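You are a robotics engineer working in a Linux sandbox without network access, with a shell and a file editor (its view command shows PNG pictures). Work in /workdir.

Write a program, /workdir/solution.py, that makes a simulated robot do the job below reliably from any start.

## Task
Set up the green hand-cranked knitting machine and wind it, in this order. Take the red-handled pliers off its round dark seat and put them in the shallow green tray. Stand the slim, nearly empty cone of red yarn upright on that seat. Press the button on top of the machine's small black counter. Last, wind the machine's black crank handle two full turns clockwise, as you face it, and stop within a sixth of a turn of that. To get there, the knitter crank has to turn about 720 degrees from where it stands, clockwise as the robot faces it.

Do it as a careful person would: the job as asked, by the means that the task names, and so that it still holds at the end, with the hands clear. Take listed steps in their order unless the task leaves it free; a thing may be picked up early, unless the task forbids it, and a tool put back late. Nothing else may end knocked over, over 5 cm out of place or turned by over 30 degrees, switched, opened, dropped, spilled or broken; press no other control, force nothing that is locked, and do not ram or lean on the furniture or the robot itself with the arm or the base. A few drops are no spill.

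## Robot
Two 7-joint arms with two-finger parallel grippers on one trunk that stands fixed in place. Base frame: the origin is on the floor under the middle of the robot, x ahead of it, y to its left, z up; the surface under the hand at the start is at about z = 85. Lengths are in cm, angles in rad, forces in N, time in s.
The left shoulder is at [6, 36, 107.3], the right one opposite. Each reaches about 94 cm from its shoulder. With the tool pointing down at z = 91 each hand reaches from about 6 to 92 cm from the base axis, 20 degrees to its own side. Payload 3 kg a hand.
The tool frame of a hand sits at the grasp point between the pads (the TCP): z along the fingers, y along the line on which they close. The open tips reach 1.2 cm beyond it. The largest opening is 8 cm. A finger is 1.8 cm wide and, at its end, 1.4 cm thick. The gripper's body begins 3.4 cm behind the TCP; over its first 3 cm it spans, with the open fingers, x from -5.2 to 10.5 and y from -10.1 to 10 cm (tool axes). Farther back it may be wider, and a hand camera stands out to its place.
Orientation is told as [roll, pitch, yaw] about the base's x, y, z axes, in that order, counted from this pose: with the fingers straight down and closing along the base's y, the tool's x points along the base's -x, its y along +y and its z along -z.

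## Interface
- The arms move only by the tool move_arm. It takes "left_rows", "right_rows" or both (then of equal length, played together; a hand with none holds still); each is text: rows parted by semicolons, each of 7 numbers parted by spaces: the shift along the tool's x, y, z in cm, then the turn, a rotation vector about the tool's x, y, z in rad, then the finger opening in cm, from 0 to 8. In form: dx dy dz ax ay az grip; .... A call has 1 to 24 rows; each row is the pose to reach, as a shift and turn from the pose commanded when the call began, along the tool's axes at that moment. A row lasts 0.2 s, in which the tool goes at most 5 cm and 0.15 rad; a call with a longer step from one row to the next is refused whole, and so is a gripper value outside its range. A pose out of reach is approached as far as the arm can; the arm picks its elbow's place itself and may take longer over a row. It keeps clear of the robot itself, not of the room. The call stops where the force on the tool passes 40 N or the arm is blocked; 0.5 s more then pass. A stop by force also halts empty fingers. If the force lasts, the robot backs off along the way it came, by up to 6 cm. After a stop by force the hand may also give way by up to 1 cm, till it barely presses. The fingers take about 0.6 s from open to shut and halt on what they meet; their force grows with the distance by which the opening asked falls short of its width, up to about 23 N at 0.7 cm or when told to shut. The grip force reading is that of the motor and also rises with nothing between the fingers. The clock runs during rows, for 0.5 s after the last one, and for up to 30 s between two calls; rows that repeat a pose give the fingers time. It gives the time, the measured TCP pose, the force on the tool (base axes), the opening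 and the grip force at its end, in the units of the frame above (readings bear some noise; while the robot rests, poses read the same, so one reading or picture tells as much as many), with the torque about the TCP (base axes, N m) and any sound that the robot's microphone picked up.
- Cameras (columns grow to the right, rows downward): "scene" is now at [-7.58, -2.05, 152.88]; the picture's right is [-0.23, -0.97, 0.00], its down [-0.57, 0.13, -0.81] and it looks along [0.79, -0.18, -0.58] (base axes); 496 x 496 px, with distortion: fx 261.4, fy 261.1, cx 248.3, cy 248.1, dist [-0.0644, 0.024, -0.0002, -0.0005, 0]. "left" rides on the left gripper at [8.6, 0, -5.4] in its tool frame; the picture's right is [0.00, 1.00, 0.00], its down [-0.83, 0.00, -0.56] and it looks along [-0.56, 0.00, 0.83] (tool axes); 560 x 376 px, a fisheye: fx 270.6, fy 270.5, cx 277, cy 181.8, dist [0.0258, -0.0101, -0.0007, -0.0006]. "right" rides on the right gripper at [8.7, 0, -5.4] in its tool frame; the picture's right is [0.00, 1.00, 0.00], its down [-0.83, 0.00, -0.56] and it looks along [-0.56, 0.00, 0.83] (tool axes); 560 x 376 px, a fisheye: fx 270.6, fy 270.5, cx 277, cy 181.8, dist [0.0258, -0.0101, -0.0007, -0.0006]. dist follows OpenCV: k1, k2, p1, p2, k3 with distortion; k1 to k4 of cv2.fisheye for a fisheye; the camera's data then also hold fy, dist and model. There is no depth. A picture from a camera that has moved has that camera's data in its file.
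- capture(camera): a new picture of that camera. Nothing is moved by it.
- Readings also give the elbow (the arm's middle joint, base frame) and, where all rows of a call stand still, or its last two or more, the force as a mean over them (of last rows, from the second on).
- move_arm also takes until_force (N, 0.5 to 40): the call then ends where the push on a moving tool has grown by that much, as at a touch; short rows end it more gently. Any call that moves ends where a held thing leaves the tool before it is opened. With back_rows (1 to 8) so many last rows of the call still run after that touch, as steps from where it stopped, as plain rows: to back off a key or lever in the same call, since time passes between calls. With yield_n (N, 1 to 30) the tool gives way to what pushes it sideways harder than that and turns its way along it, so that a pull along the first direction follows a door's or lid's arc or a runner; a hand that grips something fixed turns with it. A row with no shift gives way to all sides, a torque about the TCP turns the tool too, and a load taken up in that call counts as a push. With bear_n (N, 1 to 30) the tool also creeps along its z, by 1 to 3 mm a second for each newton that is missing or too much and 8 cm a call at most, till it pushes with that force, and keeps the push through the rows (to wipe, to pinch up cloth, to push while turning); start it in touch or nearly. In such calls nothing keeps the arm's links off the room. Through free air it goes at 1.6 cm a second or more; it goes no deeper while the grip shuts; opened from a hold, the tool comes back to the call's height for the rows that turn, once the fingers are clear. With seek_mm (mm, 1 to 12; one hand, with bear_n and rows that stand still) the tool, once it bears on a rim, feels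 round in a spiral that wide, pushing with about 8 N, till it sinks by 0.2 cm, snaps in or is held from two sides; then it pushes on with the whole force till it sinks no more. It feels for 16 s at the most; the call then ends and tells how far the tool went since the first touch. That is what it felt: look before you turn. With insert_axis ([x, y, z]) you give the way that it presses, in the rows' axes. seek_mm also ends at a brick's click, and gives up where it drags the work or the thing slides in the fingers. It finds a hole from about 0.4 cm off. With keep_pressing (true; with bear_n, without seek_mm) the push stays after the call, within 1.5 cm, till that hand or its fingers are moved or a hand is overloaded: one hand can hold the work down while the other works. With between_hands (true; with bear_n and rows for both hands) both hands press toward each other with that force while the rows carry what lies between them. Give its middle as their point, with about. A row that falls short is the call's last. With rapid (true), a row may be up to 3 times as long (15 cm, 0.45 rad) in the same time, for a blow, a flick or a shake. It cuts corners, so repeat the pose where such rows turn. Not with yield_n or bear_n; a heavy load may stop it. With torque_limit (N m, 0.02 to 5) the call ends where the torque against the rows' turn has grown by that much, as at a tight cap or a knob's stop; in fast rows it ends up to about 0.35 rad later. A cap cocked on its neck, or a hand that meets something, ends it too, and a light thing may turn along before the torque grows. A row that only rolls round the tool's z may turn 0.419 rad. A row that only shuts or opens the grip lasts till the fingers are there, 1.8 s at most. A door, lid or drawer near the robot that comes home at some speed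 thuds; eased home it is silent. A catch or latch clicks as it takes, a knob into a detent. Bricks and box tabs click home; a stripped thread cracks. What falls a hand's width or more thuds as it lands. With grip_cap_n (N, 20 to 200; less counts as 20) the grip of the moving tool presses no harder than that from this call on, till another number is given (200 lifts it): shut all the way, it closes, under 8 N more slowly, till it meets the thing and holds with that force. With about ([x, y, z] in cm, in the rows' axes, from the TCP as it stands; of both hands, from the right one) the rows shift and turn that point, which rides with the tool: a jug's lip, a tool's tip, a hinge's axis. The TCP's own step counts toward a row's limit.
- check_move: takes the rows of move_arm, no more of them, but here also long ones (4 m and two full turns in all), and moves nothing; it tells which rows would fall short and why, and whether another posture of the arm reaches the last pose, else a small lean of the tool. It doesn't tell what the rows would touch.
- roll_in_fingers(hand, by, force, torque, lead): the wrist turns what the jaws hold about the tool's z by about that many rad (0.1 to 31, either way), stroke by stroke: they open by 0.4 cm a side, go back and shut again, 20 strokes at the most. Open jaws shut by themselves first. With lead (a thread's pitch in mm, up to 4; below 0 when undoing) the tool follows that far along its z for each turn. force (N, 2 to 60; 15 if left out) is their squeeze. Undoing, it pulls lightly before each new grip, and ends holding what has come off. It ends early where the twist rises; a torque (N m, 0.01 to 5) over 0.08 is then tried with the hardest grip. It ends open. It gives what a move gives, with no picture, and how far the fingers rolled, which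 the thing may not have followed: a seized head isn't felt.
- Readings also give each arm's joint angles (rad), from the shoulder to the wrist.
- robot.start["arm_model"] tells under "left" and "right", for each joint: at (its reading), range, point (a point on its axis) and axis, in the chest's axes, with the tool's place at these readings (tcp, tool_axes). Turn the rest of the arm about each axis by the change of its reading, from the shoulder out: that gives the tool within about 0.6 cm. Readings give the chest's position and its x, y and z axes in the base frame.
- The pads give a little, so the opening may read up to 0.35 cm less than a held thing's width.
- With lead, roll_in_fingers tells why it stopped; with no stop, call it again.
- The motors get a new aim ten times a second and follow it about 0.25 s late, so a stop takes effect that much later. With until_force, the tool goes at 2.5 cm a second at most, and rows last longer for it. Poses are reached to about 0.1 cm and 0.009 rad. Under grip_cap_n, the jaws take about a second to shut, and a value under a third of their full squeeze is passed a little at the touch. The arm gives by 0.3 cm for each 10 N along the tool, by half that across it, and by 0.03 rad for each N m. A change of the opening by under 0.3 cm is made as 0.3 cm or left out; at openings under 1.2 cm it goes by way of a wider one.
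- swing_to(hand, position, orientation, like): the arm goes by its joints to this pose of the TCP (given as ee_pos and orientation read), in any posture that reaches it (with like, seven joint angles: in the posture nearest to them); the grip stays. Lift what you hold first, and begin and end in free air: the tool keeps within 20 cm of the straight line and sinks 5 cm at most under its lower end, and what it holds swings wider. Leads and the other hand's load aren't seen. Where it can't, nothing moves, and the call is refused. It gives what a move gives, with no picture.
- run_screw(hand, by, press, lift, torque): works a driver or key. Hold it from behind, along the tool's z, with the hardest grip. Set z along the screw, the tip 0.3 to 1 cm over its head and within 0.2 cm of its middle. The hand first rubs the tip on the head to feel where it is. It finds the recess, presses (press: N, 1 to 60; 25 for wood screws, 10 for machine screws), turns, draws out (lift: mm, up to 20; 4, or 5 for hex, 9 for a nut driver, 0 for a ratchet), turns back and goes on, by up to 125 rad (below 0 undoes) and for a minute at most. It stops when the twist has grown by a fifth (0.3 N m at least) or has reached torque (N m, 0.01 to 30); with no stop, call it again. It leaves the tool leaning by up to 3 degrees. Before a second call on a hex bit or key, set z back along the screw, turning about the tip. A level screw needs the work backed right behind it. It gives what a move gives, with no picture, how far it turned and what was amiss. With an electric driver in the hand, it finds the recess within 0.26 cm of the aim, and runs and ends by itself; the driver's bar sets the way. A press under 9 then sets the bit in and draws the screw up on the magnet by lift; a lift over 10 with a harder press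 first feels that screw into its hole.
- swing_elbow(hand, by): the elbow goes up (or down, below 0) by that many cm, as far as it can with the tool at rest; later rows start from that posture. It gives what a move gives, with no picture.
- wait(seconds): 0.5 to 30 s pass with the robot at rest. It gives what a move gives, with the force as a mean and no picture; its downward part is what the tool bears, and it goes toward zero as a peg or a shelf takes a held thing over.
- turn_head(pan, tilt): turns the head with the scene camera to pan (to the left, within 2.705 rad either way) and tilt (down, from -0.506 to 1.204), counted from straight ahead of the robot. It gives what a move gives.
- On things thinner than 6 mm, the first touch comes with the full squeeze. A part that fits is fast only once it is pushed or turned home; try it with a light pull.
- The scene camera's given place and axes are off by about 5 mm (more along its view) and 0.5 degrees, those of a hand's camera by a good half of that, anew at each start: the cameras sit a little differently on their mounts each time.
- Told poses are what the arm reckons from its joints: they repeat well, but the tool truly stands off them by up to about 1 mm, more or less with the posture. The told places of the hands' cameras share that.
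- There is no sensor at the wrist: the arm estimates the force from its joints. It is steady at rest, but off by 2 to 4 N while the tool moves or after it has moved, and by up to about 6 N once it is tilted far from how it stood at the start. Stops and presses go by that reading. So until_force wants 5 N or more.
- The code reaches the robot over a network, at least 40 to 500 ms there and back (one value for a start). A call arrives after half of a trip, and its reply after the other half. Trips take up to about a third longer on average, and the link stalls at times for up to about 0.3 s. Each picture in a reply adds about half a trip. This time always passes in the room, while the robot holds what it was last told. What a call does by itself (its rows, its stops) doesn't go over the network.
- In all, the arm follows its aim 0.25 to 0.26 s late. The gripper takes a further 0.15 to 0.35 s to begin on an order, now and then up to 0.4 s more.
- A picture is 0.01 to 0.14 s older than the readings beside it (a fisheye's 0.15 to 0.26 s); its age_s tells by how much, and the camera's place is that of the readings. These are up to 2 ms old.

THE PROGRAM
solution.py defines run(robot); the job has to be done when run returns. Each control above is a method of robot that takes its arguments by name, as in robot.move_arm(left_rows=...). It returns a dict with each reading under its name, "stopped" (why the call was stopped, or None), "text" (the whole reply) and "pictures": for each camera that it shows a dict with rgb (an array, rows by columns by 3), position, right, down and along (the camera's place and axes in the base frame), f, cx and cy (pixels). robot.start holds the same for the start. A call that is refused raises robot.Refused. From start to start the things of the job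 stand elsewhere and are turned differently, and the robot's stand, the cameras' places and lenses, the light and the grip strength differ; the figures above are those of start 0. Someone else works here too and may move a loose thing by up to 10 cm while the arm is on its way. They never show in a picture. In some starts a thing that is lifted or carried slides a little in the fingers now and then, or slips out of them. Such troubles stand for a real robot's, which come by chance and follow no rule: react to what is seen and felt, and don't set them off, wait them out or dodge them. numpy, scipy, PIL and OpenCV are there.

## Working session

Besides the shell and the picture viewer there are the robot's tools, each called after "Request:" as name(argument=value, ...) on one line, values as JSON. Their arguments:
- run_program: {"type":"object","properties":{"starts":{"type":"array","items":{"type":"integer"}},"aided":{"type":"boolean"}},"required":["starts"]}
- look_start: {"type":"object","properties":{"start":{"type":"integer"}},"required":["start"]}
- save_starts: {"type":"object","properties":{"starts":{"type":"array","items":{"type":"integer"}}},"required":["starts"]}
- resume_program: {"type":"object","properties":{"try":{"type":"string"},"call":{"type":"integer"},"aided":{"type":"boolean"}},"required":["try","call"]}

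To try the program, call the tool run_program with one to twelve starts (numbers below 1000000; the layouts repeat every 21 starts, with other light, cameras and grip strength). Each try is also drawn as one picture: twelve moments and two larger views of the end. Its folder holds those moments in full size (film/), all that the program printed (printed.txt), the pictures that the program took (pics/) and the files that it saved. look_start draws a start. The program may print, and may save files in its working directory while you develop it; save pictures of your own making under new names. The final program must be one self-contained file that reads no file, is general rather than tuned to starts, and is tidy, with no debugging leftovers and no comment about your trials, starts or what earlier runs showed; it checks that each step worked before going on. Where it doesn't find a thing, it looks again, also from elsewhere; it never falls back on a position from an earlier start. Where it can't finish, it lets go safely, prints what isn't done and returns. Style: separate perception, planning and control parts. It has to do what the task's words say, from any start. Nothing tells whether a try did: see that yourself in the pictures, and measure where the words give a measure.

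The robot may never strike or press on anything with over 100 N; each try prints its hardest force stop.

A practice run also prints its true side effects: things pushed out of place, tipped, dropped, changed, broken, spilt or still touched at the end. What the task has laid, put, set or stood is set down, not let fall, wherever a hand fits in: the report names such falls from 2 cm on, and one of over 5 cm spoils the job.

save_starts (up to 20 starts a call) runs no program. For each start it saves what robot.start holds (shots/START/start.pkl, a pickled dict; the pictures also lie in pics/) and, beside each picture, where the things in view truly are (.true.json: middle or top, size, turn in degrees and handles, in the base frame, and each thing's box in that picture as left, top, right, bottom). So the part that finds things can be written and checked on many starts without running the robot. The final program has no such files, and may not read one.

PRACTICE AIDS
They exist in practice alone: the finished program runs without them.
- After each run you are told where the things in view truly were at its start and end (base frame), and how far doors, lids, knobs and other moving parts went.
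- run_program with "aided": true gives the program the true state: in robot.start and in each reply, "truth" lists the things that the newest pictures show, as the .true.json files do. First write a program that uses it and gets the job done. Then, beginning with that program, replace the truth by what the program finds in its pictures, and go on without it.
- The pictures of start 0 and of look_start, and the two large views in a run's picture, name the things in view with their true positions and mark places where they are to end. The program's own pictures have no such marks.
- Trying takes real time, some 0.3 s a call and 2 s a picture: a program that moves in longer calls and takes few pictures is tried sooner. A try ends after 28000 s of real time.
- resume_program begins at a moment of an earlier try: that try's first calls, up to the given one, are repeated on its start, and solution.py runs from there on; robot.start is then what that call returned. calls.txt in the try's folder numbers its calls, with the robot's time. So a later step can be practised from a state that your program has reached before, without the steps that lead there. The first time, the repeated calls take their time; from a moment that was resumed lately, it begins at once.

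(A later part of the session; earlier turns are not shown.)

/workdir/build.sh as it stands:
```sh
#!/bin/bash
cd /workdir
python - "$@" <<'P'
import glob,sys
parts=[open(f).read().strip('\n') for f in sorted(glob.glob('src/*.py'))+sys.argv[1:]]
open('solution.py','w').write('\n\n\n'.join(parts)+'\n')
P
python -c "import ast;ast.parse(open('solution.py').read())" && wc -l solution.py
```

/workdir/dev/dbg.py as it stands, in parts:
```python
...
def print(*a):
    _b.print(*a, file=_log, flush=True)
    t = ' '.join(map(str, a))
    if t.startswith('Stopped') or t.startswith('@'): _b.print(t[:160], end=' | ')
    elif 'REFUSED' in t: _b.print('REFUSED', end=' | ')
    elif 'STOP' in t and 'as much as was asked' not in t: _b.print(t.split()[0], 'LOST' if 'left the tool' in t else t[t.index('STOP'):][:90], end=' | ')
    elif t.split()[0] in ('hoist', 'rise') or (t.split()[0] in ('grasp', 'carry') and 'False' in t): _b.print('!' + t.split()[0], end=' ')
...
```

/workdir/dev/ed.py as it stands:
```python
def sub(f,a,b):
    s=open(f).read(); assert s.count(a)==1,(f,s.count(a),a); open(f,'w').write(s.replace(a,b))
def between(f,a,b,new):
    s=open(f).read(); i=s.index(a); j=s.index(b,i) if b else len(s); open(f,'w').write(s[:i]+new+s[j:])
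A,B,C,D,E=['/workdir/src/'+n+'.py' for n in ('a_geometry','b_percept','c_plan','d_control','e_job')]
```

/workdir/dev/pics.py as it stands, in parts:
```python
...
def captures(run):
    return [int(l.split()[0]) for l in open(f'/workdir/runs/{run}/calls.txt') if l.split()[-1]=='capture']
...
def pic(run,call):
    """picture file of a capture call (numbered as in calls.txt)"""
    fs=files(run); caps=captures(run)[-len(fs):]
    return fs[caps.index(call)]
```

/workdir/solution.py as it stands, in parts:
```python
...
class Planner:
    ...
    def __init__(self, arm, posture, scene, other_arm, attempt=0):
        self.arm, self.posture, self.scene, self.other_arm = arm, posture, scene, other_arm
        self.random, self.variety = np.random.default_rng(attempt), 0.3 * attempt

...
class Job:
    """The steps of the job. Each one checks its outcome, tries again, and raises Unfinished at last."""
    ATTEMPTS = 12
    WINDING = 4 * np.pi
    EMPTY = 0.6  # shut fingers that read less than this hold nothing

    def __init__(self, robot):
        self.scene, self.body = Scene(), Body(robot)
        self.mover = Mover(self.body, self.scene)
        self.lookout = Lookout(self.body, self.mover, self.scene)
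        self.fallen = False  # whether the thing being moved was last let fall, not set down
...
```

Request:
run_program(starts=[139,140,141,142,143,144,145,146,147,148,149,150])

```text
start 139: the program ran to its end; ended at 215 s after 115 calls; force stops 0; side effects: none; picture: runs/046_start139/film.png
truly, at the start (base frame, cm): pliers middle [80.7, 11.8, 87.9], turned -88.0 degrees; passed sample tray top [44.5, 34.2, 85.4], turned 66.0 degrees; nearly empty cone middle [48.4, -9.0, 93.7], turned -117.0 degrees; knitter supply seat top [81.0, 10.0, 87.1], turned -90.0 degrees; knitter zero button middle [69.0, -3.5, 91.6], slid to -0.0 (shut 0.0, open 0.4); knitter crank middle [62.8, -17.0, 99.0], turned to 0.0 degrees (shut 0.0, open 360.0); knitter cam ring middle [82.0, -17.1, 110.3], turned to 0.0 degrees (shut 0.0, open 360.0); passed sample tray middle [44.5, 34.2, 86.7], turned 66.0 degrees; wax ring middle [39.0, -15.1, 85.8], turned 90.0 degrees
truly, at the end (base frame, cm): pliers middle [44.4, 33.3, 86.2], turned -87.0 degrees; passed sample tray top [44.5, 34.2, 85.4], turned 66.0 degrees; nearly empty cone middle [80.7, 10.0, 95.8], turned -87.0 degrees; knitter supply seat top [81.0, 10.0, 87.1], turned -90.0 degrees; knitter zero button middle [69.0, -3.5, 91.6], slid to -0.0 (shut 0.0, open 0.4); knitter crank middle [62.8, -17.0, 99.0], turned to 720.0 degrees (shut 0.0, open 360.0); hand winder crank middle [56.7, 60.5, 90.2], turned to 0.0 degrees (shut 0.0, open 360.0)
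truly, parts that move: knitter zero button slides from 0 (shut) to 4 (open) mm: -0 at the start, -0 to 4 on the way, -0 at the end; knitter crank turns from 0 (shut) to 360 (open) degrees: 0 at the start, 0 to 720 on the way, 720 at the end; knitter cam ring turns from 0 (shut) to 360 (open) degrees: 0 at the start, 0 to 0 on the way, 0 at the end; hand winder crank turns from 0 (shut) to 360 (open) degrees: 0 at the start, 0 to 0 on the way, 0 at the end; hand winder platter turns from 0 (shut) to 360 (open) degrees: 0 at the start, 0 to 0 on the way, 0 at the end; guides drawer slides from 0 (shut) to 360 (open) mm: 0 at the start, 0 to 0 on the way, 0 at the end

start 140: the program ran to its end; ended at 246 s after 125 calls; force stops 0; side effects: none; picture: runs/046_start140/film.png
truly, at the start (base frame, cm): pliers middle [81.2, 1.1, 87.9], turned 62.0 degrees; passed sample tray top [43.6, 23.5, 85.4], turned -9.0 degrees; nearly empty cone middle [56.3, -8.6, 93.7], turned 10.0 degrees; knitter supply seat top [81.0, 0.0, 87.1], turned -90.0 degrees; knitter zero button middle [69.0, -13.5, 91.6], slid to -0.0 (shut 0.0, open 0.4); knitter crank middle [62.8, -27.0, 99.0], turned to 0.0 degrees (shut 0.0, open 360.0); passed sample tray middle [43.6, 23.5, 86.7], turned -9.0 degrees; knitter cam ring middle [82.0, -27.2, 110.3], turned to 0.0 degrees (shut 0.0, open 360.0); wax ring middle [39.0, -22.4, 85.8], turned 90.0 degrees
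truly, at the end (base frame, cm): pliers middle [44.1, 25.4, 86.2], turned 143.0 degrees; passed sample tray top [43.6, 23.5, 85.4], turned -9.0 degrees; nearly empty cone middle [81.0, -0.2, 95.8], turned 40.0 degrees; knitter supply seat top [81.0, 0.0, 87.1], turned -90.0 degrees; knitter zero button middle [69.0, -13.5, 91.6], slid to -0.0 (shut 0.0, open 0.4); knitter crank middle [62.8, -27.1, 99.0], turned to 718.4 degrees (shut 0.0, open 360.0); hand winder crank middle [56.7, 50.5, 90.2], turned to 0.0 degrees (shut 0.0, open 360.0); hand winder platter middle [68.0, 50.5, 98.7], turned to 0.0 degrees (shut 0.0, open 360.0)
truly, parts that move: knitter zero button slides from 0 (shut) to 4 (open) mm: -0 at the start, -0 to 4 on the way, -0 at the end; knitter crank turns from 0 (shut) to 360 (open) degrees: 0 at the start, 0 to 718.4 on the way, 718.4 at the end; knitter cam ring turns from 0 (shut) to 360 (open) degrees: 0 at the start, 0 to 0 on the way, 0 at the end; hand winder platter turns from 0 (shut) to 360 (open) degrees: 0 at the start, 0 to 0 on the way, 0 at the end; hand winder crank turns from 0 (shut) to 360 (open) degrees: 0 at the start, 0 to 0 on the way, 0 at the end; guides drawer slides from 0 (shut) to 360 (open) mm: 0 at the start, 0 to 0 on the way, 0 at the end

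start 141: the program ran to its end; ended at 205 s after 120 calls; force stops 0; side effects: none; picture: runs/046_start141/film.png
truly, at the start (base frame, cm): pliers middle [81.8, 5.1, 87.9], turned 90.0 degrees; passed sample tray top [54.6, 27.9, 85.4], turned -33.0 degrees; nearly empty cone middle [48.0, -22.4, 93.7], turned 117.0 degrees; knitter supply seat top [81.0, 5.0, 87.1], turned -90.0 degrees; knitter zero button middle [69.0, -8.5, 91.6], slid to -0.0 (shut 0.0, open 0.4); knitter crank middle [62.8, -22.0, 99.0], turned to 0.0 degrees (shut 0.0, open 360.0); knitter cam ring middle [82.0, -22.2, 110.3], turned to 0.0 degrees (shut 0.0, open 360.0); passed sample tray middle [54.6, 27.9, 86.7], turned -33.0 degrees
truly, at the end (base frame, cm): pliers middle [54.3, 27.6, 86.2], turned -33.0 degrees; passed sample tray top [54.6, 27.9, 85.4], turned -33.0 degrees; nearly empty cone middle [81.0, 4.8, 95.8], turned 132.0 degrees; knitter supply seat top [81.0, 5.0, 87.1], turned -90.0 degrees; knitter zero button middle [69.0, -8.5, 91.6], slid to -0.0 (shut 0.0, open 0.4); knitter crank middle [62.8, -22.1, 99.0], turned to 718.4 degrees (shut 0.0, open 360.0); hand winder crank middle [56.7, 55.5, 90.2], turned to 0.0 degrees (shut 0.0, open 360.0); hand winder platter middle [68.0, 55.5, 98.7], turned to 0.0 degrees (shut 0.0, open 360.0)
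truly, parts that move: knitter zero button slides from 0 (shut) to 4 (open) mm: -0 at the start, -0 to 4 on the way, -0 at the end; knitter crank turns from 0 (shut) to 360 (open) degrees: 0 at the start, 0 to 718.4 on the way, 718.4 at the end; knitter cam ring turns from 0 (shut) to 360 (open) degrees: 0 at the start, 0 to 0 on the way, 0 at the end; hand winder crank turns from 0 (shut) to 360 (open) degrees: 0 at the start, 0 to 0 on the way, 0 at the end; hand winder platter turns from 0 (shut) to 360 (open) degrees: 0 at the start, 0 to 0 on the way, 0 at the end; guides drawer slides from 0 (shut) to 360 (open) mm: 0 at the start, 0 to 0 on the way, 0 at the end

start 142: the program ran to its end; ended at 245 s after 132 calls; force stops 0; side effects: none; picture: runs/046_start142/film.png
truly, at the start (base frame, cm): pliers middle [86.8, -4.9, 87.9], turned 90.0 degrees; passed sample tray top [53.7, 26.3, 85.4], turned 96.0 degrees; nearly empty cone middle [56.7, -13.9, 93.7], turned 72.0 degrees; knitter supply seat top [86.0, -5.0, 87.1], turned -90.0 degrees; knitter zero button middle [74.0, -18.5, 91.6], slid to -0.0 (shut 0.0, open 0.4); knitter crank middle [67.8, -32.0, 99.0], turned to 0.0 degrees (shut 0.0, open 360.0); passed sample tray middle [53.7, 26.3, 86.7], turned 96.0 degrees; knitter cam ring middle [87.0, -32.2, 110.3], turned to 0.0 degrees (shut 0.0, open 360.0); hand winder platter middle [73.0, 45.5, 98.7], turned to 0.0 degrees (shut 0.0, open 360.0); hand winder crank middle [61.7, 45.5, 90.2], turned to 0.0 degrees (shut 0.0, open 360.0); wax ring middle [44.0, -6.4, 85.8], turned 90.0 degrees
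truly, at the end (base frame, cm): pliers middle [52.9, 26.2, 86.2], turned -83.0 degrees; passed sample tray top [53.7, 26.3, 85.4], turned 96.0 degrees; nearly empty cone middle [85.8, -5.0, 95.8], turned 71.0 degrees; knitter supply seat top [86.0, -5.0, 87.1], turned -90.0 degrees; knitter zero button middle [74.0, -18.5, 91.6], slid to -0.0 (shut 0.0, open 0.4); knitter crank middle [67.8, -32.0, 99.0], turned to 720.3 degrees (shut 0.0, open 360.0)
truly, parts that move: knitter zero button slides from 0 (shut) to 4 (open) mm: -0 at the start, -0 to 4 on the way, -0 at the end; knitter crank turns from 0 (shut) to 360 (open) degrees: 0 at the start, 0 to 720.3 on the way, 720.3 at the end; knitter cam ring turns from 0 (shut) to 360 (open) degrees: 0 at the start, 0 to 0 on the way, 0 at the end; hand winder platter turns from 0 (shut) to 360 (open) degrees: 0 at the start, 0 to 0 on the way, 0 at the end; hand winder crank turns from 0 (shut) to 360 (open) degrees: 0 at the start, 0 to 0 on the way, 0 at the end; guides drawer slides from 0 (shut) to 360 (open) mm: 0 at the start, 0 to 0 on the way, 0 at the end

start 143: the program ran to its end; ended at 249 s after 127 calls; force stops 0; side effects: none; picture: runs/046_start143/film.png
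truly, at the start (base frame, cm): pliers middle [77.6, 4.3, 87.9], turned 166.0 degrees; passed sample tray top [41.5, 39.1, 85.4], turned -109.0 degrees; nearly empty cone middle [43.6, -14.1, 93.7], turned 81.0 degrees; knitter supply seat top [76.0, 5.0, 87.1], turned -90.0 degrees; knitter zero button middle [64.0, -8.5, 91.6], slid to -0.0 (shut 0.0, open 0.4); knitter crank middle [57.8, -22.0, 99.0], turned to 0.0 degrees (shut 0.0, open 360.0); knitter cam ring middle [77.0, -22.2, 110.3], turned to 0.0 degrees (shut 0.0, open 360.0); hand winder platter middle [63.0, 55.5, 98.7], turned to 0.0 degrees (shut 0.0, open 360.0)
truly, at the end (base frame, cm): pliers middle [42.9, 38.5, 86.2], turned 44.0 degrees; passed sample tray top [41.5, 39.0, 85.4], turned -109.0 degrees; nearly empty cone middle [76.5, 5.0, 95.8], turned 97.0 degrees; knitter supply seat top [76.0, 5.0, 87.1], turned -90.0 degrees; knitter zero button middle [64.0, -8.5, 91.6], slid to -0.0 (shut 0.0, open 0.4); knitter crank middle [57.8, -21.9, 99.0], turned to 721.9 degrees (shut 0.0, open 360.0); hand winder platter middle [63.0, 55.5, 98.7], turned to 0.0 degrees (shut 0.0, open 360.0); hand winder crank middle [51.7, 55.5, 90.2], turned to 0.0 degrees (shut 0.0, open 360.0); passed sample tray middle [41.5, 39.0, 86.7], turned -109.0 degrees
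truly, parts that move: knitter zero button slides from 0 (shut) to 4 (open) mm: -0 at the start, -0 to 4 on the way, -0 at the end; knitter crank turns from 0 (shut) to 360 (open) degrees: 0 at the start, 0 to 721.9 on the way, 721.9 at the end; knitter cam ring turns from 0 (shut) to 360 (open) degrees: 0 at the start, 0 to 0 on the way, 0 at the end; hand winder platter turns from 0 (shut) to 360 (open) degrees: 0 at the start, 0 to 0 on the way, 0 at the end; hand winder crank turns from 0 (shut) to 360 (open) degrees: 0 at the start, 0 to 0 on the way, 0 at the end; guides drawer slides from 0 (shut) to 360 (open) mm: 0 at the start, 0 to 0 on the way, 0 at the end

start 144: the program ran to its end; ended at 429 s after 226 calls; force stops 0; side effects: none; picture: runs/046_start144/film.png
truly, at the start (base frame, cm): pliers middle [87.4, 0.6, 87.9], turned -97.0 degrees; passed sample tray top [48.0, 26.7, 85.4], turned -163.0 degrees; nearly empty cone middle [60.3, 0.1, 93.7], turned 169.0 degrees; knitter supply seat top [86.0, 0.0, 87.1], turned -90.0 degrees; knitter zero button middle [74.0, -13.5, 91.6], slid to -0.0 (shut 0.0, open 0.4); knitter crank middle [67.8, -27.0, 99.0], turned to 0.0 degrees (shut 0.0, open 360.0); hand winder platter middle [73.0, 50.5, 98.7], turned to 0.0 degrees (shut 0.0, open 360.0); knitter cam ring middle [87.0, -27.1, 110.3], turned to 0.0 degrees (shut 0.0, open 360.0); passed sample tray middle [48.0, 26.7, 86.7], turned -163.0 degrees; hand winder crank middle [61.7, 50.5, 90.2], turned to 0.0 degrees (shut 0.0, open 360.0); wax ring middle [44.0, -20.5, 85.8], turned 90.0 degrees
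truly, at the end (base frame, cm): pliers middle [47.2, 25.9, 86.2], turned -136.0 degrees; passed sample tray top [48.0, 26.7, 85.4], turned -163.0 degrees; nearly empty cone middle [86.0, -0.2, 95.8], turned 154.0 degrees; knitter supply seat top [86.0, 0.0, 87.1], turned -90.0 degrees; knitter zero button middle [74.0, -13.5, 91.6], slid to -0.0 (shut 0.0, open 0.4); knitter crank middle [67.8, -26.9, 99.0], turned to 721.5 degrees (shut 0.0, open 360.0)
truly, parts that move: knitter zero button slides from 0 (shut) to 4 (open) mm: -0 at the start, -0 to 4 on the way, -0 at the end; knitter crank turns from 0 (shut) to 360 (open) degrees: 0 at the start, 0 to 721.5 on the way, 721.5 at the end; hand winder platter turns from 0 (shut) to 360 (open) degrees: 0 at the start, 0 to 0 on the way, 0 at the end; knitter cam ring turns from 0 (shut) to 360 (open) degrees: 0 at the start, 0 to 0 on the way, 0 at the end; hand winder crank turns from 0 (shut) to 360 (open) degrees: 0 at the start, 0 to 0 on the way, 0 at the end; guides drawer slides from 0 (shut) to 360 (open) mm: 0 at the start, 0 to 0 on the way, 0 at the end

start 145: the program ran to its end; ended at 230 s after 137 calls; force stops 0; side effects: none; picture: runs/046_start145/film.png
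truly, at the start (base frame, cm): pliers middle [78.0, -14.9, 87.9], turned -171.0 degrees; passed sample tray top [35.1, 15.7, 85.4], turned -105.0 degrees; nearly empty cone middle [42.0, -44.2, 93.7], turned -175.0 degrees; knitter supply seat top [76.0, -15.0, 87.1], turned -90.0 degrees; knitter zero button middle [64.0, -28.5, 91.6], slid to -0.0 (shut 0.0, open 0.4); knitter crank middle [57.8, -42.0, 99.0], turned to 0.0 degrees (shut 0.0, open 360.0); wax ring middle [39.0, -32.0, 85.8], turned 90.0 degrees; knitter cam ring middle [77.0, -42.1, 110.3], turned to 0.0 degrees (shut 0.0, open 360.0)
truly, at the end (base frame, cm): pliers middle [33.1, 15.7, 86.2], turned -127.0 degrees; passed sample tray top [35.1, 15.7, 85.4], turned -105.0 degrees; nearly empty cone middle [75.9, -15.0, 95.8], turned -130.0 degrees; knitter supply seat top [76.0, -15.0, 87.1], turned -90.0 degrees; knitter zero button middle [64.0, -28.5, 91.6], slid to -0.0 (shut 0.0, open 0.4); knitter crank middle [57.8, -41.8, 99.0], turned to 721.9 degrees (shut 0.0, open 360.0); hand winder platter middle [63.0, 35.5, 98.7], turned to 0.0 degrees (shut 0.0, open 360.0); hand winder crank middle [51.7, 35.5, 90.2], turned to 0.0 degrees (shut 0.0, open 360.0)
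truly, parts that move: knitter zero button slides from 0 (shut) to 4 (open) mm: -0 at the start, -0 to 4 on the way, -0 at the end; knitter crank turns from 0 (shut) to 360 (open) degrees: 0 at the start, 0 to 721.9 on the way, 721.9 at the end; knitter cam ring turns from 0 (shut) to 360 (open) degrees: 0 at the start, 0 to 0 on the way, 0 at the end; hand winder platter turns from 0 (shut) to 360 (open) degrees: 0 at the start, 0 to 0 on the way, 0 at the end; hand winder crank turns from 0 (shut) to 360 (open) degrees: 0 at the start, 0 to 0 on the way, 0 at the end; guides drawer slides from 0 (shut) to 360 (open) mm: 0 at the start, 0 to 0 on the way, 0 at the end

start 146: the program ran to its end; ended at 264 s after 137 calls; force stops 0; side effects: none; picture: runs/046_start146/film.png
truly, at the start (base frame, cm): pliers middle [85.1, 1.8, 87.9], turned -99.0 degrees; passed sample tray top [59.7, 15.2, 85.4], turned -4.0 degrees; nearly empty cone middle [66.4, -13.9, 93.7], turned -36.0 degrees; knitter supply seat top [86.0, 0.0, 87.1], turned -90.0 degrees; knitter zero button middle [74.0, -13.5, 91.6], slid to -0.0 (shut 0.0, open 0.4); knitter crank middle [67.8, -27.0, 99.0], turned to 0.0 degrees (shut 0.0, open 360.0); knitter cam ring middle [87.0, -27.2, 110.3], turned to 0.0 degrees (shut 0.0, open 360.0); passed sample tray middle [59.7, 15.2, 86.7], turned -4.0 degrees; wax ring middle [44.0, -13.5, 85.8], turned 90.0 degrees
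truly, at the end (base frame, cm): pliers middle [59.6, 14.3, 86.2], turned -29.0 degrees; passed sample tray top [59.6, 15.2, 85.4], turned -4.0 degrees; nearly empty cone middle [86.5, 0.5, 95.8], turned -37.0 degrees; knitter supply seat top [86.0, 0.0, 87.1], turned -90.0 degrees; knitter zero button middle [74.0, -13.5, 91.6], slid to -0.0 (shut 0.0, open 0.4); knitter crank middle [67.8, -27.2, 99.0], turned to 717.2 degrees (shut 0.0, open 360.0)
truly, parts that move: knitter zero button slides from 0 (shut) to 4 (open) mm: -0 at the start, -0 to 4 on the way, -0 at the end; knitter crank turns from 0 (shut) to 360 (open) degrees: 0 at the start, 0 to 717.2 on the way, 717.2 at the end; knitter cam ring turns from 0 (shut) to 360 (open) degrees: 0 at the start, 0 to 0 on the way, 0 at the end; guides drawer slides from 0 (shut) to 360 (open) mm: 0 at the start, 0 to 0 on the way, 0 at the end; hand winder platter turns from 0 (shut) to 360 (open) degrees: 0 at the start, 0 to 0 on the way, 0 at the end; hand winder crank turns from 0 (shut) to 360 (open) degrees: 0 at the start, 0 to 0 on the way, 0 at the end

start 147: the program ran to its end; ended at 247 s after 128 calls; force stops 0; side effects: none; picture: runs/046_start147/film.png
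truly, at the start (base frame, cm): pliers middle [85.5, 1.6, 87.9], turned 19.0 degrees; passed sample tray top [56.7, 8.8, 85.4], turned 82.0 degrees; nearly empty cone middle [49.8, -40.9, 93.7], turned 80.0 degrees; knitter supply seat top [86.0, 0.0, 87.1], turned -90.0 degrees; knitter zero button middle [74.0, -13.5, 91.6], slid to -0.0 (shut 0.0, open 0.4); knitter crank middle [67.8, -27.0, 99.0], turned to 0.0 degrees (shut 0.0, open 360.0); wax ring middle [44.0, -29.5, 85.8], turned 90.0 degrees; passed sample tray middle [56.7, 8.8, 86.7], turned 82.0 degrees; knitter cam ring middle [87.0, -27.1, 110.3], turned to 0.0 degrees (shut 0.0, open 360.0)
truly, at the end (base frame, cm): pliers middle [57.9, 8.7, 86.2], turned 55.0 degrees; passed sample tray top [56.7, 8.8, 85.4], turned 82.0 degrees; nearly empty cone middle [86.2, 0.0, 95.8], turned 109.0 degrees; knitter supply seat top [86.0, 0.0, 87.1], turned -90.0 degrees; knitter zero button middle [74.0, -13.5, 91.6], slid to -0.0 (shut 0.0, open 0.4); knitter crank middle [67.8, -27.1, 99.0], turned to 718.8 degrees (shut 0.0, open 360.0)
truly, parts that move: knitter zero button slides from 0 (shut) to 4 (open) mm: -0 at the start, -0 to 4 on the way, -0 at the end; knitter crank turns from 0 (shut) to 360 (open) degrees: 0 at the start, 0 to 718.8 on the way, 718.8 at the end; knitter cam ring turns from 0 (shut) to 360 (open) degrees: 0 at the start, 0 to 0 on the way, 0 at the end; hand winder platter turns from 0 (shut) to 360 (open) degrees: 0 at the start, 0 to 0 on the way, 0 at the end; hand winder crank turns from 0 (shut) to 360 (open) degrees: 0 at the start, 0 to 0 on the way, 0 at the end; guides drawer slides from 0 (shut) to 360 (open) mm: 0 at the start, 0 to 0 on the way, 0 at the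 end

start 148: the program ran to its end; ended at 261 s after 157 calls; force stops 0; side effects: none; picture: runs/046_start148/film.png
truly, at the start (base frame, cm): pliers middle [92.3, 9.8, 87.9], turned -138.0 degrees; passed sample tray top [71.8, 32.0, 85.4], turned -88.0 degrees; nearly empty cone middle [58.5, -5.0, 93.7], turned -87.0 degrees; knitter supply seat top [91.0, 10.0, 87.1], turned -90.0 degrees; knitter zero button middle [79.0, -3.5, 91.6], slid to -0.0 (shut 0.0, open 0.4); knitter crank middle [72.8, -17.0, 99.0], turned to 0.0 degrees (shut 0.0, open 360.0); knitter cam ring middle [92.0, -17.1, 110.3], turned to 0.0 degrees (shut 0.0, open 360.0); passed sample tray middle [71.8, 32.0, 86.7], turned -88.0 degrees; hand winder platter middle [78.0, 60.5, 98.7], turned to 0.0 degrees (shut 0.0, open 360.0)
truly, at the end (base frame, cm): pliers middle [70.9, 32.0, 86.2], turned -87.0 degrees; passed sample tray top [71.8, 32.2, 85.4], turned -88.0 degrees; nearly empty cone middle [91.2, 9.9, 95.8], turned -11.0 degrees; knitter supply seat top [91.0, 10.0, 87.1], turned -90.0 degrees; knitter zero button middle [79.0, -3.5, 91.6], slid to -0.0 (shut 0.0, open 0.4); knitter crank middle [72.8, -16.9, 99.0], turned to 720.4 degrees (shut 0.0, open 360.0)
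truly, parts that move: knitter zero button slides from 0 (shut) to 4 (open) mm: -0 at the start, -0 to 4 on the way, -0 at the end; knitter crank turns from 0 (shut) to 360 (open) degrees: 0 at the start, 0 to 720.4 on the way, 720.4 at the end; knitter cam ring turns from 0 (shut) to 360 (open) degrees: 0 at the start, 0 to 0 on the way, 0 at the end; hand winder platter turns from 0 (shut) to 360 (open) degrees: 0 at the start, 0 to 0 on the way, 0 at the end; guides drawer slides from 0 (shut) to 360 (open) mm: 0 at the start, 0 to 0 on the way, 0 at the end; hand winder crank turns from 0 (shut) to 360 (open) degrees: 0 at the start, 0 to 0 on the way, 0 at the end

start 149: the program ran to its end; ended at 208 s after 120 calls; force stops 0; side effects: none; picture: runs/046_start149/film.png
truly, at the start (base frame, cm): pliers middle [84.8, 24.2, 87.9], turned 117.0 degrees; passed sample tray top [49.2, 65.3, 85.4], turned -10.0 degrees; nearly empty cone middle [60.4, 23.7, 93.7], turned -39.0 degrees; knitter supply seat top [86.0, 25.0, 87.1], turned -90.0 degrees; knitter zero button middle [74.0, 11.5, 91.6], slid to -0.0 (shut 0.0, open 0.4); knitter crank middle [67.8, -2.0, 99.0], turned to 0.0 degrees (shut 0.0, open 360.0); wax ring middle [44.0, 22.8, 85.8], turned 90.0 degrees; knitter cam ring middle [87.0, -2.2, 110.3], turned to 0.0 degrees (shut 0.0, open 360.0)
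truly, at the end (base frame, cm): pliers middle [48.0, 65.5, 86.2], turned -164.0 degrees; passed sample tray top [49.2, 65.3, 85.4], turned -10.0 degrees; nearly empty cone middle [84.1, 23.9, 95.8], turned 4.0 degrees; knitter supply seat top [86.0, 25.0, 87.1], turned -90.0 degrees; knitter zero button middle [74.0, 11.5, 91.6], slid to -0.0 (shut 0.0, open 0.4); knitter crank middle [67.8, -2.2, 99.0], turned to 717.1 degrees (shut 0.0, open 360.0)
truly, parts that move: knitter zero button slides from 0 (shut) to 4 (open) mm: -0 at the start, -0 to 4 on the way, -0 at the end; knitter crank turns from 0 (shut) to 360 (open) degrees: 0 at the start, 0 to 717.1 on the way, 717.1 at the end; knitter cam ring turns from 0 (shut) to 360 (open) degrees: 0 at the start, 0 to 0 on the way, 0 at the end; guides drawer slides from 0 (shut) to 360 (open) mm: 0 at the start, 0 to 0 on the way, 0 at the end; hand winder crank turns from 0 (shut) to 360 (open) degrees: 0 at the start, 0 to 0 on the way, 0 at the end; hand winder platter turns from 0 (shut) to 360 (open) degrees: 0 at the start, 0 to 0 on the way, 0 at the end

start 150: the program ran to its end; ended at 278 s after 161 calls; force stops 0; side effects: none; picture: runs/046_start150/film.png
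truly, at the start (base frame, cm): pliers middle [96.8, 25.1, 87.9], turned 90.0 degrees; passed sample tray top [73.0, 48.8, 85.4], turned -179.0 degrees; nearly empty cone middle [63.8, 3.4, 93.7], turned 28.0 degrees; knitter supply seat top [96.0, 25.0, 87.1], turned -90.0 degrees; knitter zero button middle [84.0, 11.5, 91.6], slid to -0.0 (shut 0.0, open 0.4); knitter crank middle [77.8, -2.0, 99.0], turned to 0.0 degrees (shut 0.0, open 360.0); wax ring middle [54.0, 3.5, 85.8], turned 90.0 degrees
truly, at the end (base frame, cm): pliers middle [74.8, 49.3, 86.2], turned 29.0 degrees; passed sample tray top [73.0, 48.8, 85.4], turned -179.0 degrees; nearly empty cone middle [95.7, 24.9, 95.8], turned 69.0 degrees; knitter supply seat top [96.0, 25.0, 87.1], turned -90.0 degrees; knitter zero button middle [84.0, 11.5, 91.6], slid to -0.0 (shut 0.0, open 0.4); knitter crank middle [77.8, -2.0, 99.0], turned to 719.9 degrees (shut 0.0, open 360.0)
truly, parts that move: knitter zero button slides from 0 (shut) to 4 (open) mm: -0 at the start, -0 to 4 on the way, -0 at the end; knitter crank turns from 0 (shut) to 360 (open) degrees: 0 at the start, 0 to 719.9 on the way, 719.9 at the end; guides drawer slides from 0 (shut) to 360 (open) mm: 0 at the start, 0 to 0 on the way, 0 at the end; knitter cam ring turns from 0 (shut) to 360 (open) degrees: 0 at the start, 0 to 0 on the way, 0 at the end; hand winder crank turns from 0 (shut) to 360 (open) degrees: 0 at the start, 0 to 0 on the way, 0 at the end; hand winder platter turns from 0 (shut) to 360 (open) degrees: 0 at the start, 0 to 0 on the way, 0 at the end
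```

```bash
cd /workdir && cat dev/pics.py; head -3 runs/046_start149/calls.txt | cut -c1-300; python - <<'E'
exec(open('dev/pics.py').read())
for r in ('046_start149','046_start144'): print(r, captures(r))
E
grep -c . runs/046_start*/printed.txt; grep -i "left the tool\|thud" runs/046_start*/calls.txt | cut -c1-160 | head
```

```text
import re,glob,os
def captures(run):
    return [int(l.split()[0]) for l in open(f'/workdir/runs/{run}/calls.txt') if l.split()[-1]=='capture']
def files(run):
    return [f for f in sorted(glob.glob(f'/workdir/runs/{run}/pics/*.png')) if not os.path.basename(f).startswith('000_')]
def pic(run,call):
    """picture file of a capture call (numbered as in calls.txt)"""
    fs=files(run); caps=captures(run)[-len(fs):]
    return fs[caps.index(call)]
1 1.2 s swing_to
2 3.0 s swing_to
3 5.1 s swing_to
046_start149 [7, 9, 11, 15, 19, 21, 28, 35, 39, 41, 46, 48, 50, 52, 54, 56, 61, 64, 69, 87, 91, 96, 101, 106, 110, 112, 118, 120]
046_start144 [6, 9, 11, 14, 17, 19, 25, 29, 31, 39, 42, 44, 52, 54, 57, 59, 67, 69, 72, 74, 83, 85, 87, 91, 93, 101, 103, 105, 109, 111, 119, 121, 123, 128, 130, 136, 143, 148, 150, 155, 157, 159, 161, 163, 169, 175, 194, 198, 203, 208, 213, 217, 219, 224, 226]
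runs/046_start139/printed.txt:0
runs/046_start140/printed.txt:0
runs/046_start141/printed.txt:0
runs/046_start142/printed.txt:0
runs/046_start143/printed.txt:0
runs/046_start144/printed.txt:0
runs/046_start145/printed.txt:0
runs/046_start146/printed.txt:0
runs/046_start147/printed.txt:0
runs/046_start148/printed.txt:0
runs/046_start149/printed.txt:0
runs/046_start150/printed.txt:0
```

View /workdir/runs/046_start149/film.png

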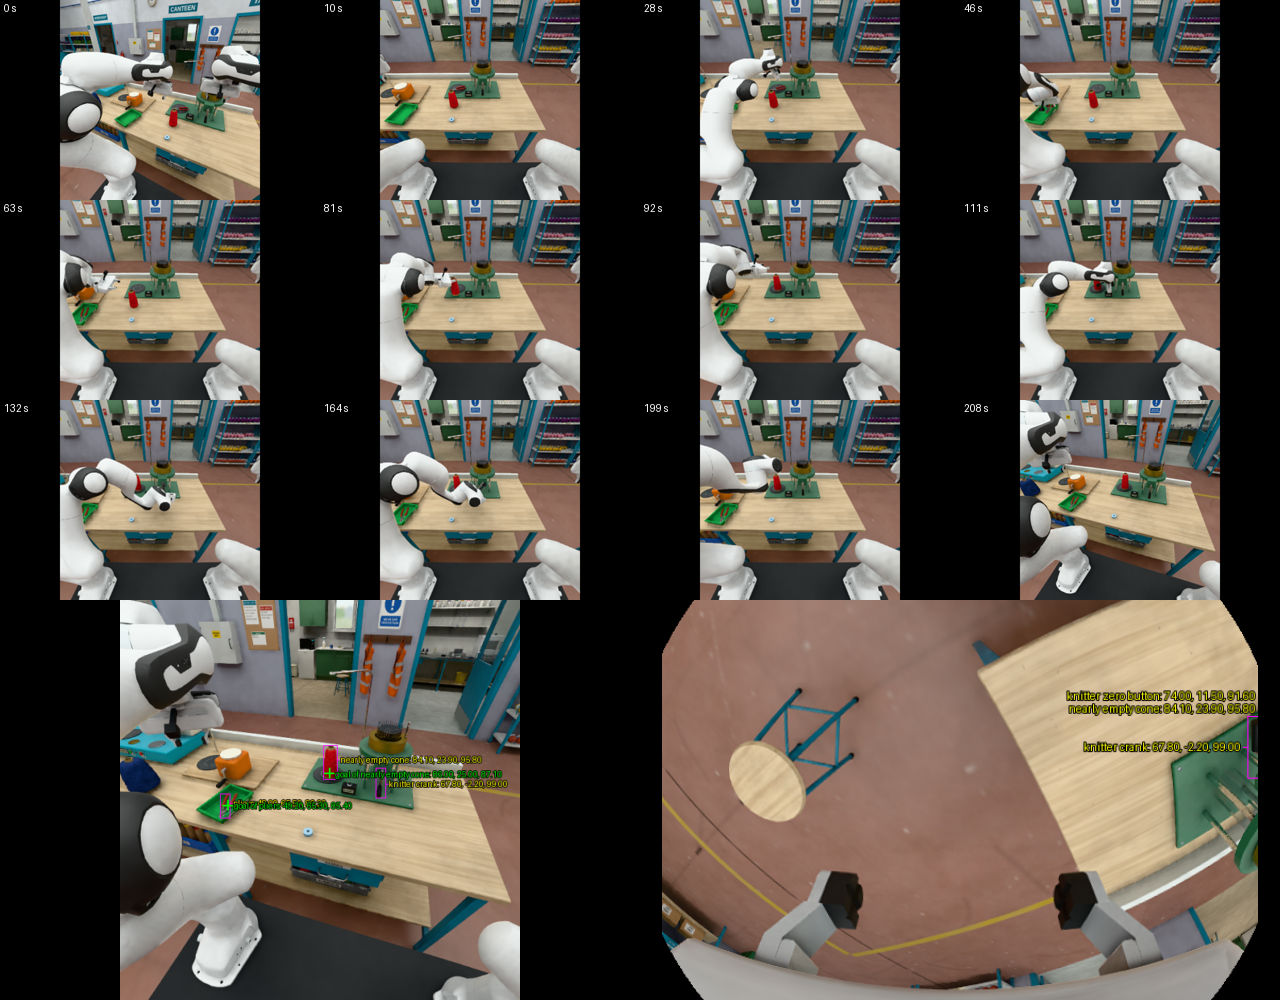

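```bash
cd /workdir && cat dev/show.py; python dev/show.py 046_start149 41 46 52 56 61 64; sed -n 40,66p runs/046_start149/calls.txt | tr '\n' ';'
```

```text
import sys; sys.path.insert(0,'/workdir/dev')
from pics import pic
import cv2, numpy as np
run=sys.argv[1]; ims=[cv2.resize(cv2.imread(pic(run,int(c))),(700,470)) for c in sys.argv[2:]]
if len(ims)%2 and len(ims)>1: ims.append(ims[0]*0)
cv2.imwrite('/tmp/show.png', ims[0] if len(ims)==1 else np.vstack([np.hstack(ims[i:i+2]) for i in range(0,len(ims),2)]))
40 65.4 s move_arm;41 65.5 s capture;42 69.7 s move_arm;43 72.1 s move_arm;44 73.4 s move_arm;45 74.8 s move_arm;46 74.9 s capture;47 77.4 s move_arm;48 77.5 s capture;49 79.3 s move_arm;50 79.5 s capture;51 81.4 s move_arm;52 81.6 s capture;53 83.5 s move_arm;54 83.6 s capture;55 85.2 s move_arm;56 85.3 s capture;57 86.9 s move_arm;58 88.3 s move_arm;59 89.9 s move_arm;60 92.4 s move_arm;61 92.5 s capture;62 94.8 s swing_to;63 96.8 s swing_to;64 97.0 s capture;65 99.1 s swing_to;66 100.8 s swing_to;
```

View /tmp/show.png

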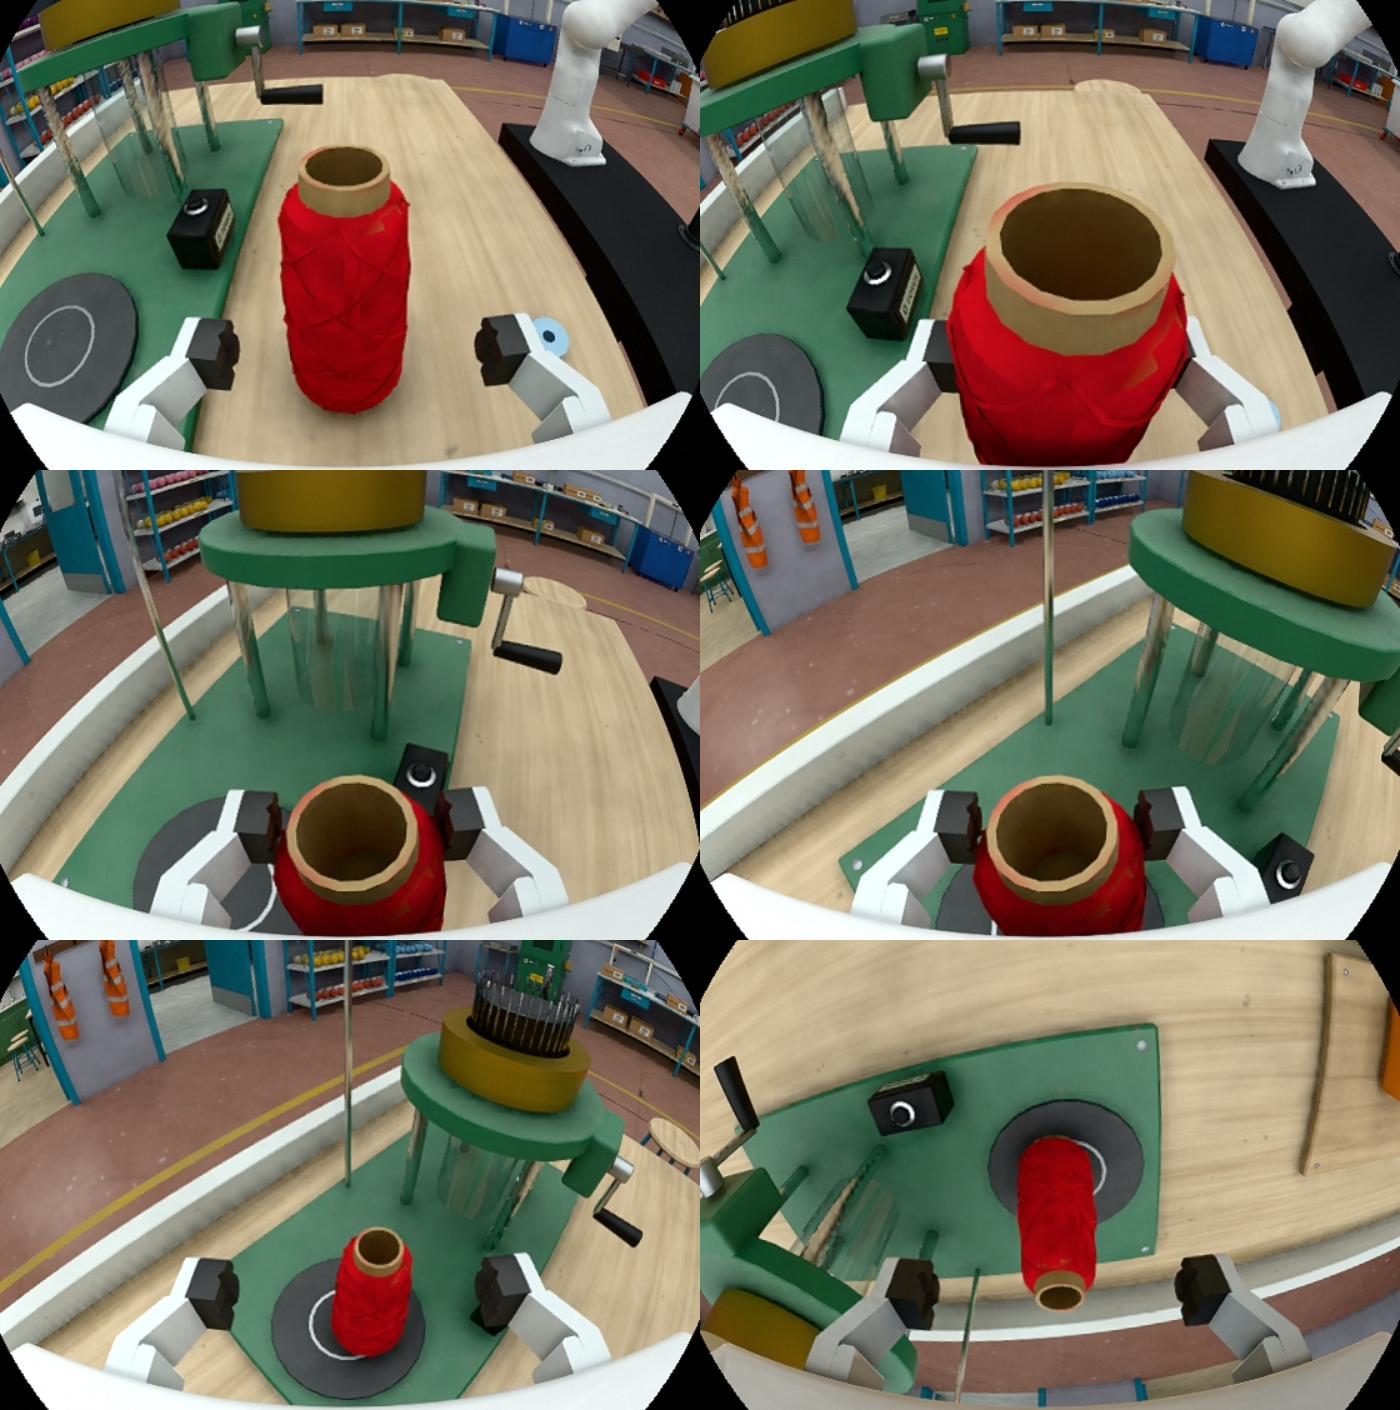

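```bash
cd /workdir && cat > dev/sheet.py <<'E'
import sys; sys.path.insert(0,'/workdir/dev')
from pics import pic
import cv2, numpy as np
run=sys.argv[1]; ims=[]
for c in sys.argv[2:]:
    im=cv2.resize(cv2.imread(pic(run,int(c))),(380,255),interpolation=cv2.INTER_AREA); cv2.putText(im,c,(30,30),0,0.9,(255,0,255),2); ims.append(im)
while len(ims)%4: ims.append(ims[0]*0)
cv2.imwrite('/tmp/show.png', np.vstack([np.hstack(ims[i:i+4]) for i in range(0,len(ims),4)]))
E
python dev/sheet.py 046_start144 19 25 31 39 44 52 54 59 67 69 74 83 85 87 93 101 103 105 111 119 121 123 130 136; sed -n 31,137p runs/046_start144/calls.txt | sed 's/ s move_arm/m/; s/ s capture/C/; s/ s swing_to/s/; s/ s wait/W/' | tr '\n' ';'
```

```text
31 59.3C;32 62.7m;33 66.1m;34 67.3m;35 69.2m;36 70.8W;37 72.8m;38 74.6m;39 74.8C;40 81.7s;41 82.7m;42 83.0C;43 84.8m;44 85.1C;45 88.3m;46 91.5m;47 92.7m;48 94.2m;49 97.1m;50 99.0m;51 100.8m;52 101.1C;53 104.1s;54 104.4C;55 110.1s;56 111.0m;57 111.3C;58 113.3m;59 113.5C;60 116.7m;61 119.9m;62 121.0m;63 122.9m;64 124.3W;65 126.3m;66 128.3m;67 128.5C;68 131.5s;69 131.8C;70 138.2s;71 139.2m;72 139.4C;73 141.4m;74 141.7C;75 145.0m;76 148.9m;77 150.0m;78 151.8m;79 153.6m;80 155.0W;81 156.9m;82 158.9m;83 159.2C;84 162.8s;85 163.1C;86 165.8s;87 166.1C;88 172.7s;89 174.9s;90 175.9m;91 176.2C;92 177.9m;93 178.2C;94 181.3m;95 184.1m;96 185.5m;97 187.7m;98 189.1m;99 191.1m;100 192.6m;101 192.9C;102 196.0s;103 196.2C;104 199.0s;105 199.3C;106 205.4s;107 207.1s;108 208.1m;109 208.3C;110 210.3m;111 210.5C;112 213.9m;113 217.5m;114 218.7m;115 220.2m;116 221.6W;117 223.6m;118 225.6m;119 225.8C;120 229.0s;121 229.3C;122 232.0s;123 232.2C;124 236.7s;125 238.7s;126 240.2s;127 241.2m;128 241.4C;129 243.4m;130 243.7C;131 247.2m;132 251.2m;133 252.9m;134 254.5m;135 257.3m;136 257.6C;137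 260.1m;
```

View /tmp/show.png

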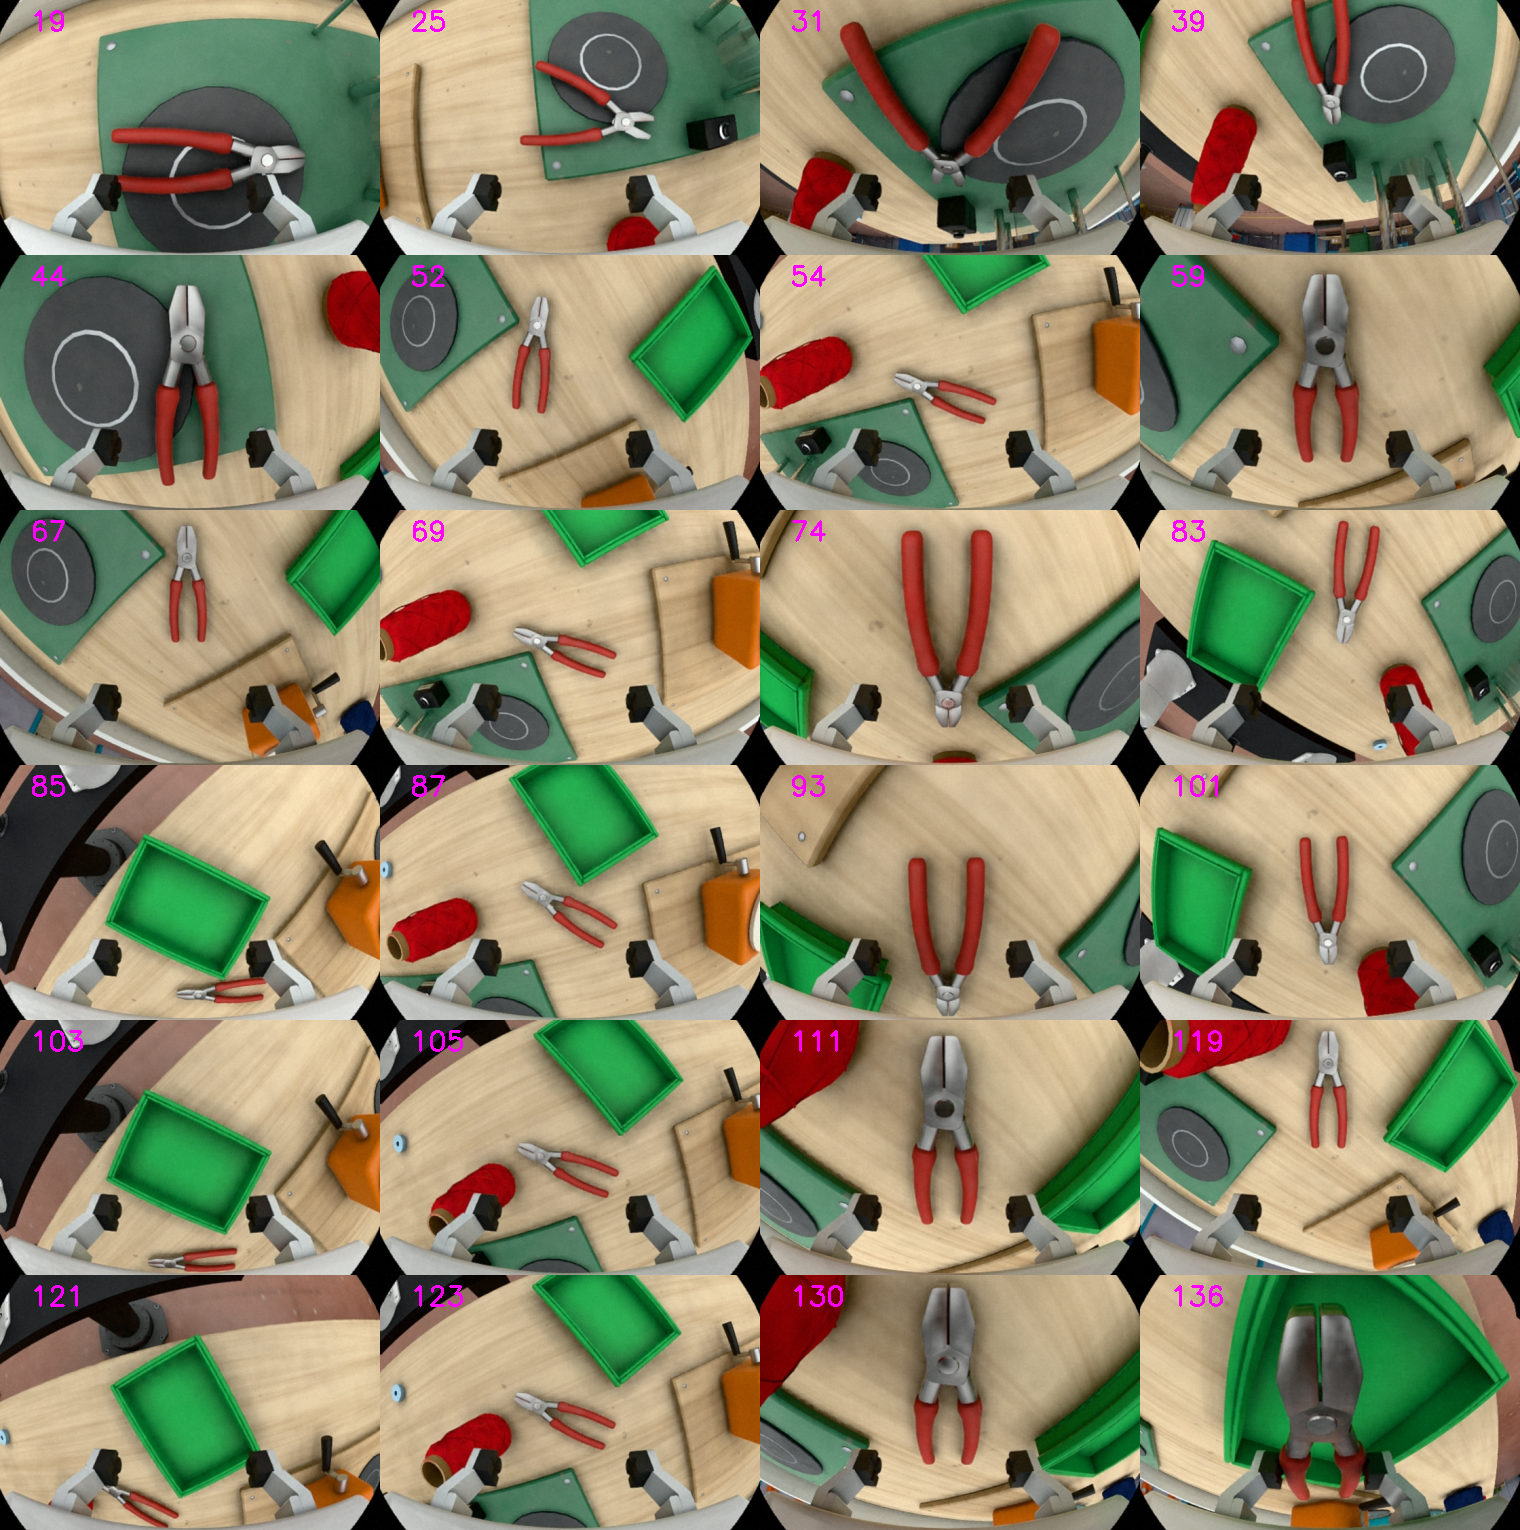

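```bash
cd /workdir && python - <<'E'
exec(open('dev/ed.py').read())
sub(E,"ATTEMPTS = 12","ATTEMPTS = 20")
sub(C,"np.random.default_rng(attempt), 0.3 * attempt","np.random.default_rng(attempt), 0.3 * (attempt % 10)")
E
./build.sh && awk 'length>120{print FNR}' solution.py; cp solution.py old/solution_047.py; cp -r src old/src_047; md5sum solution.py
```

```text
2157 solution.py
411fb782afaf13c588276f1502799c1e  solution.py
```

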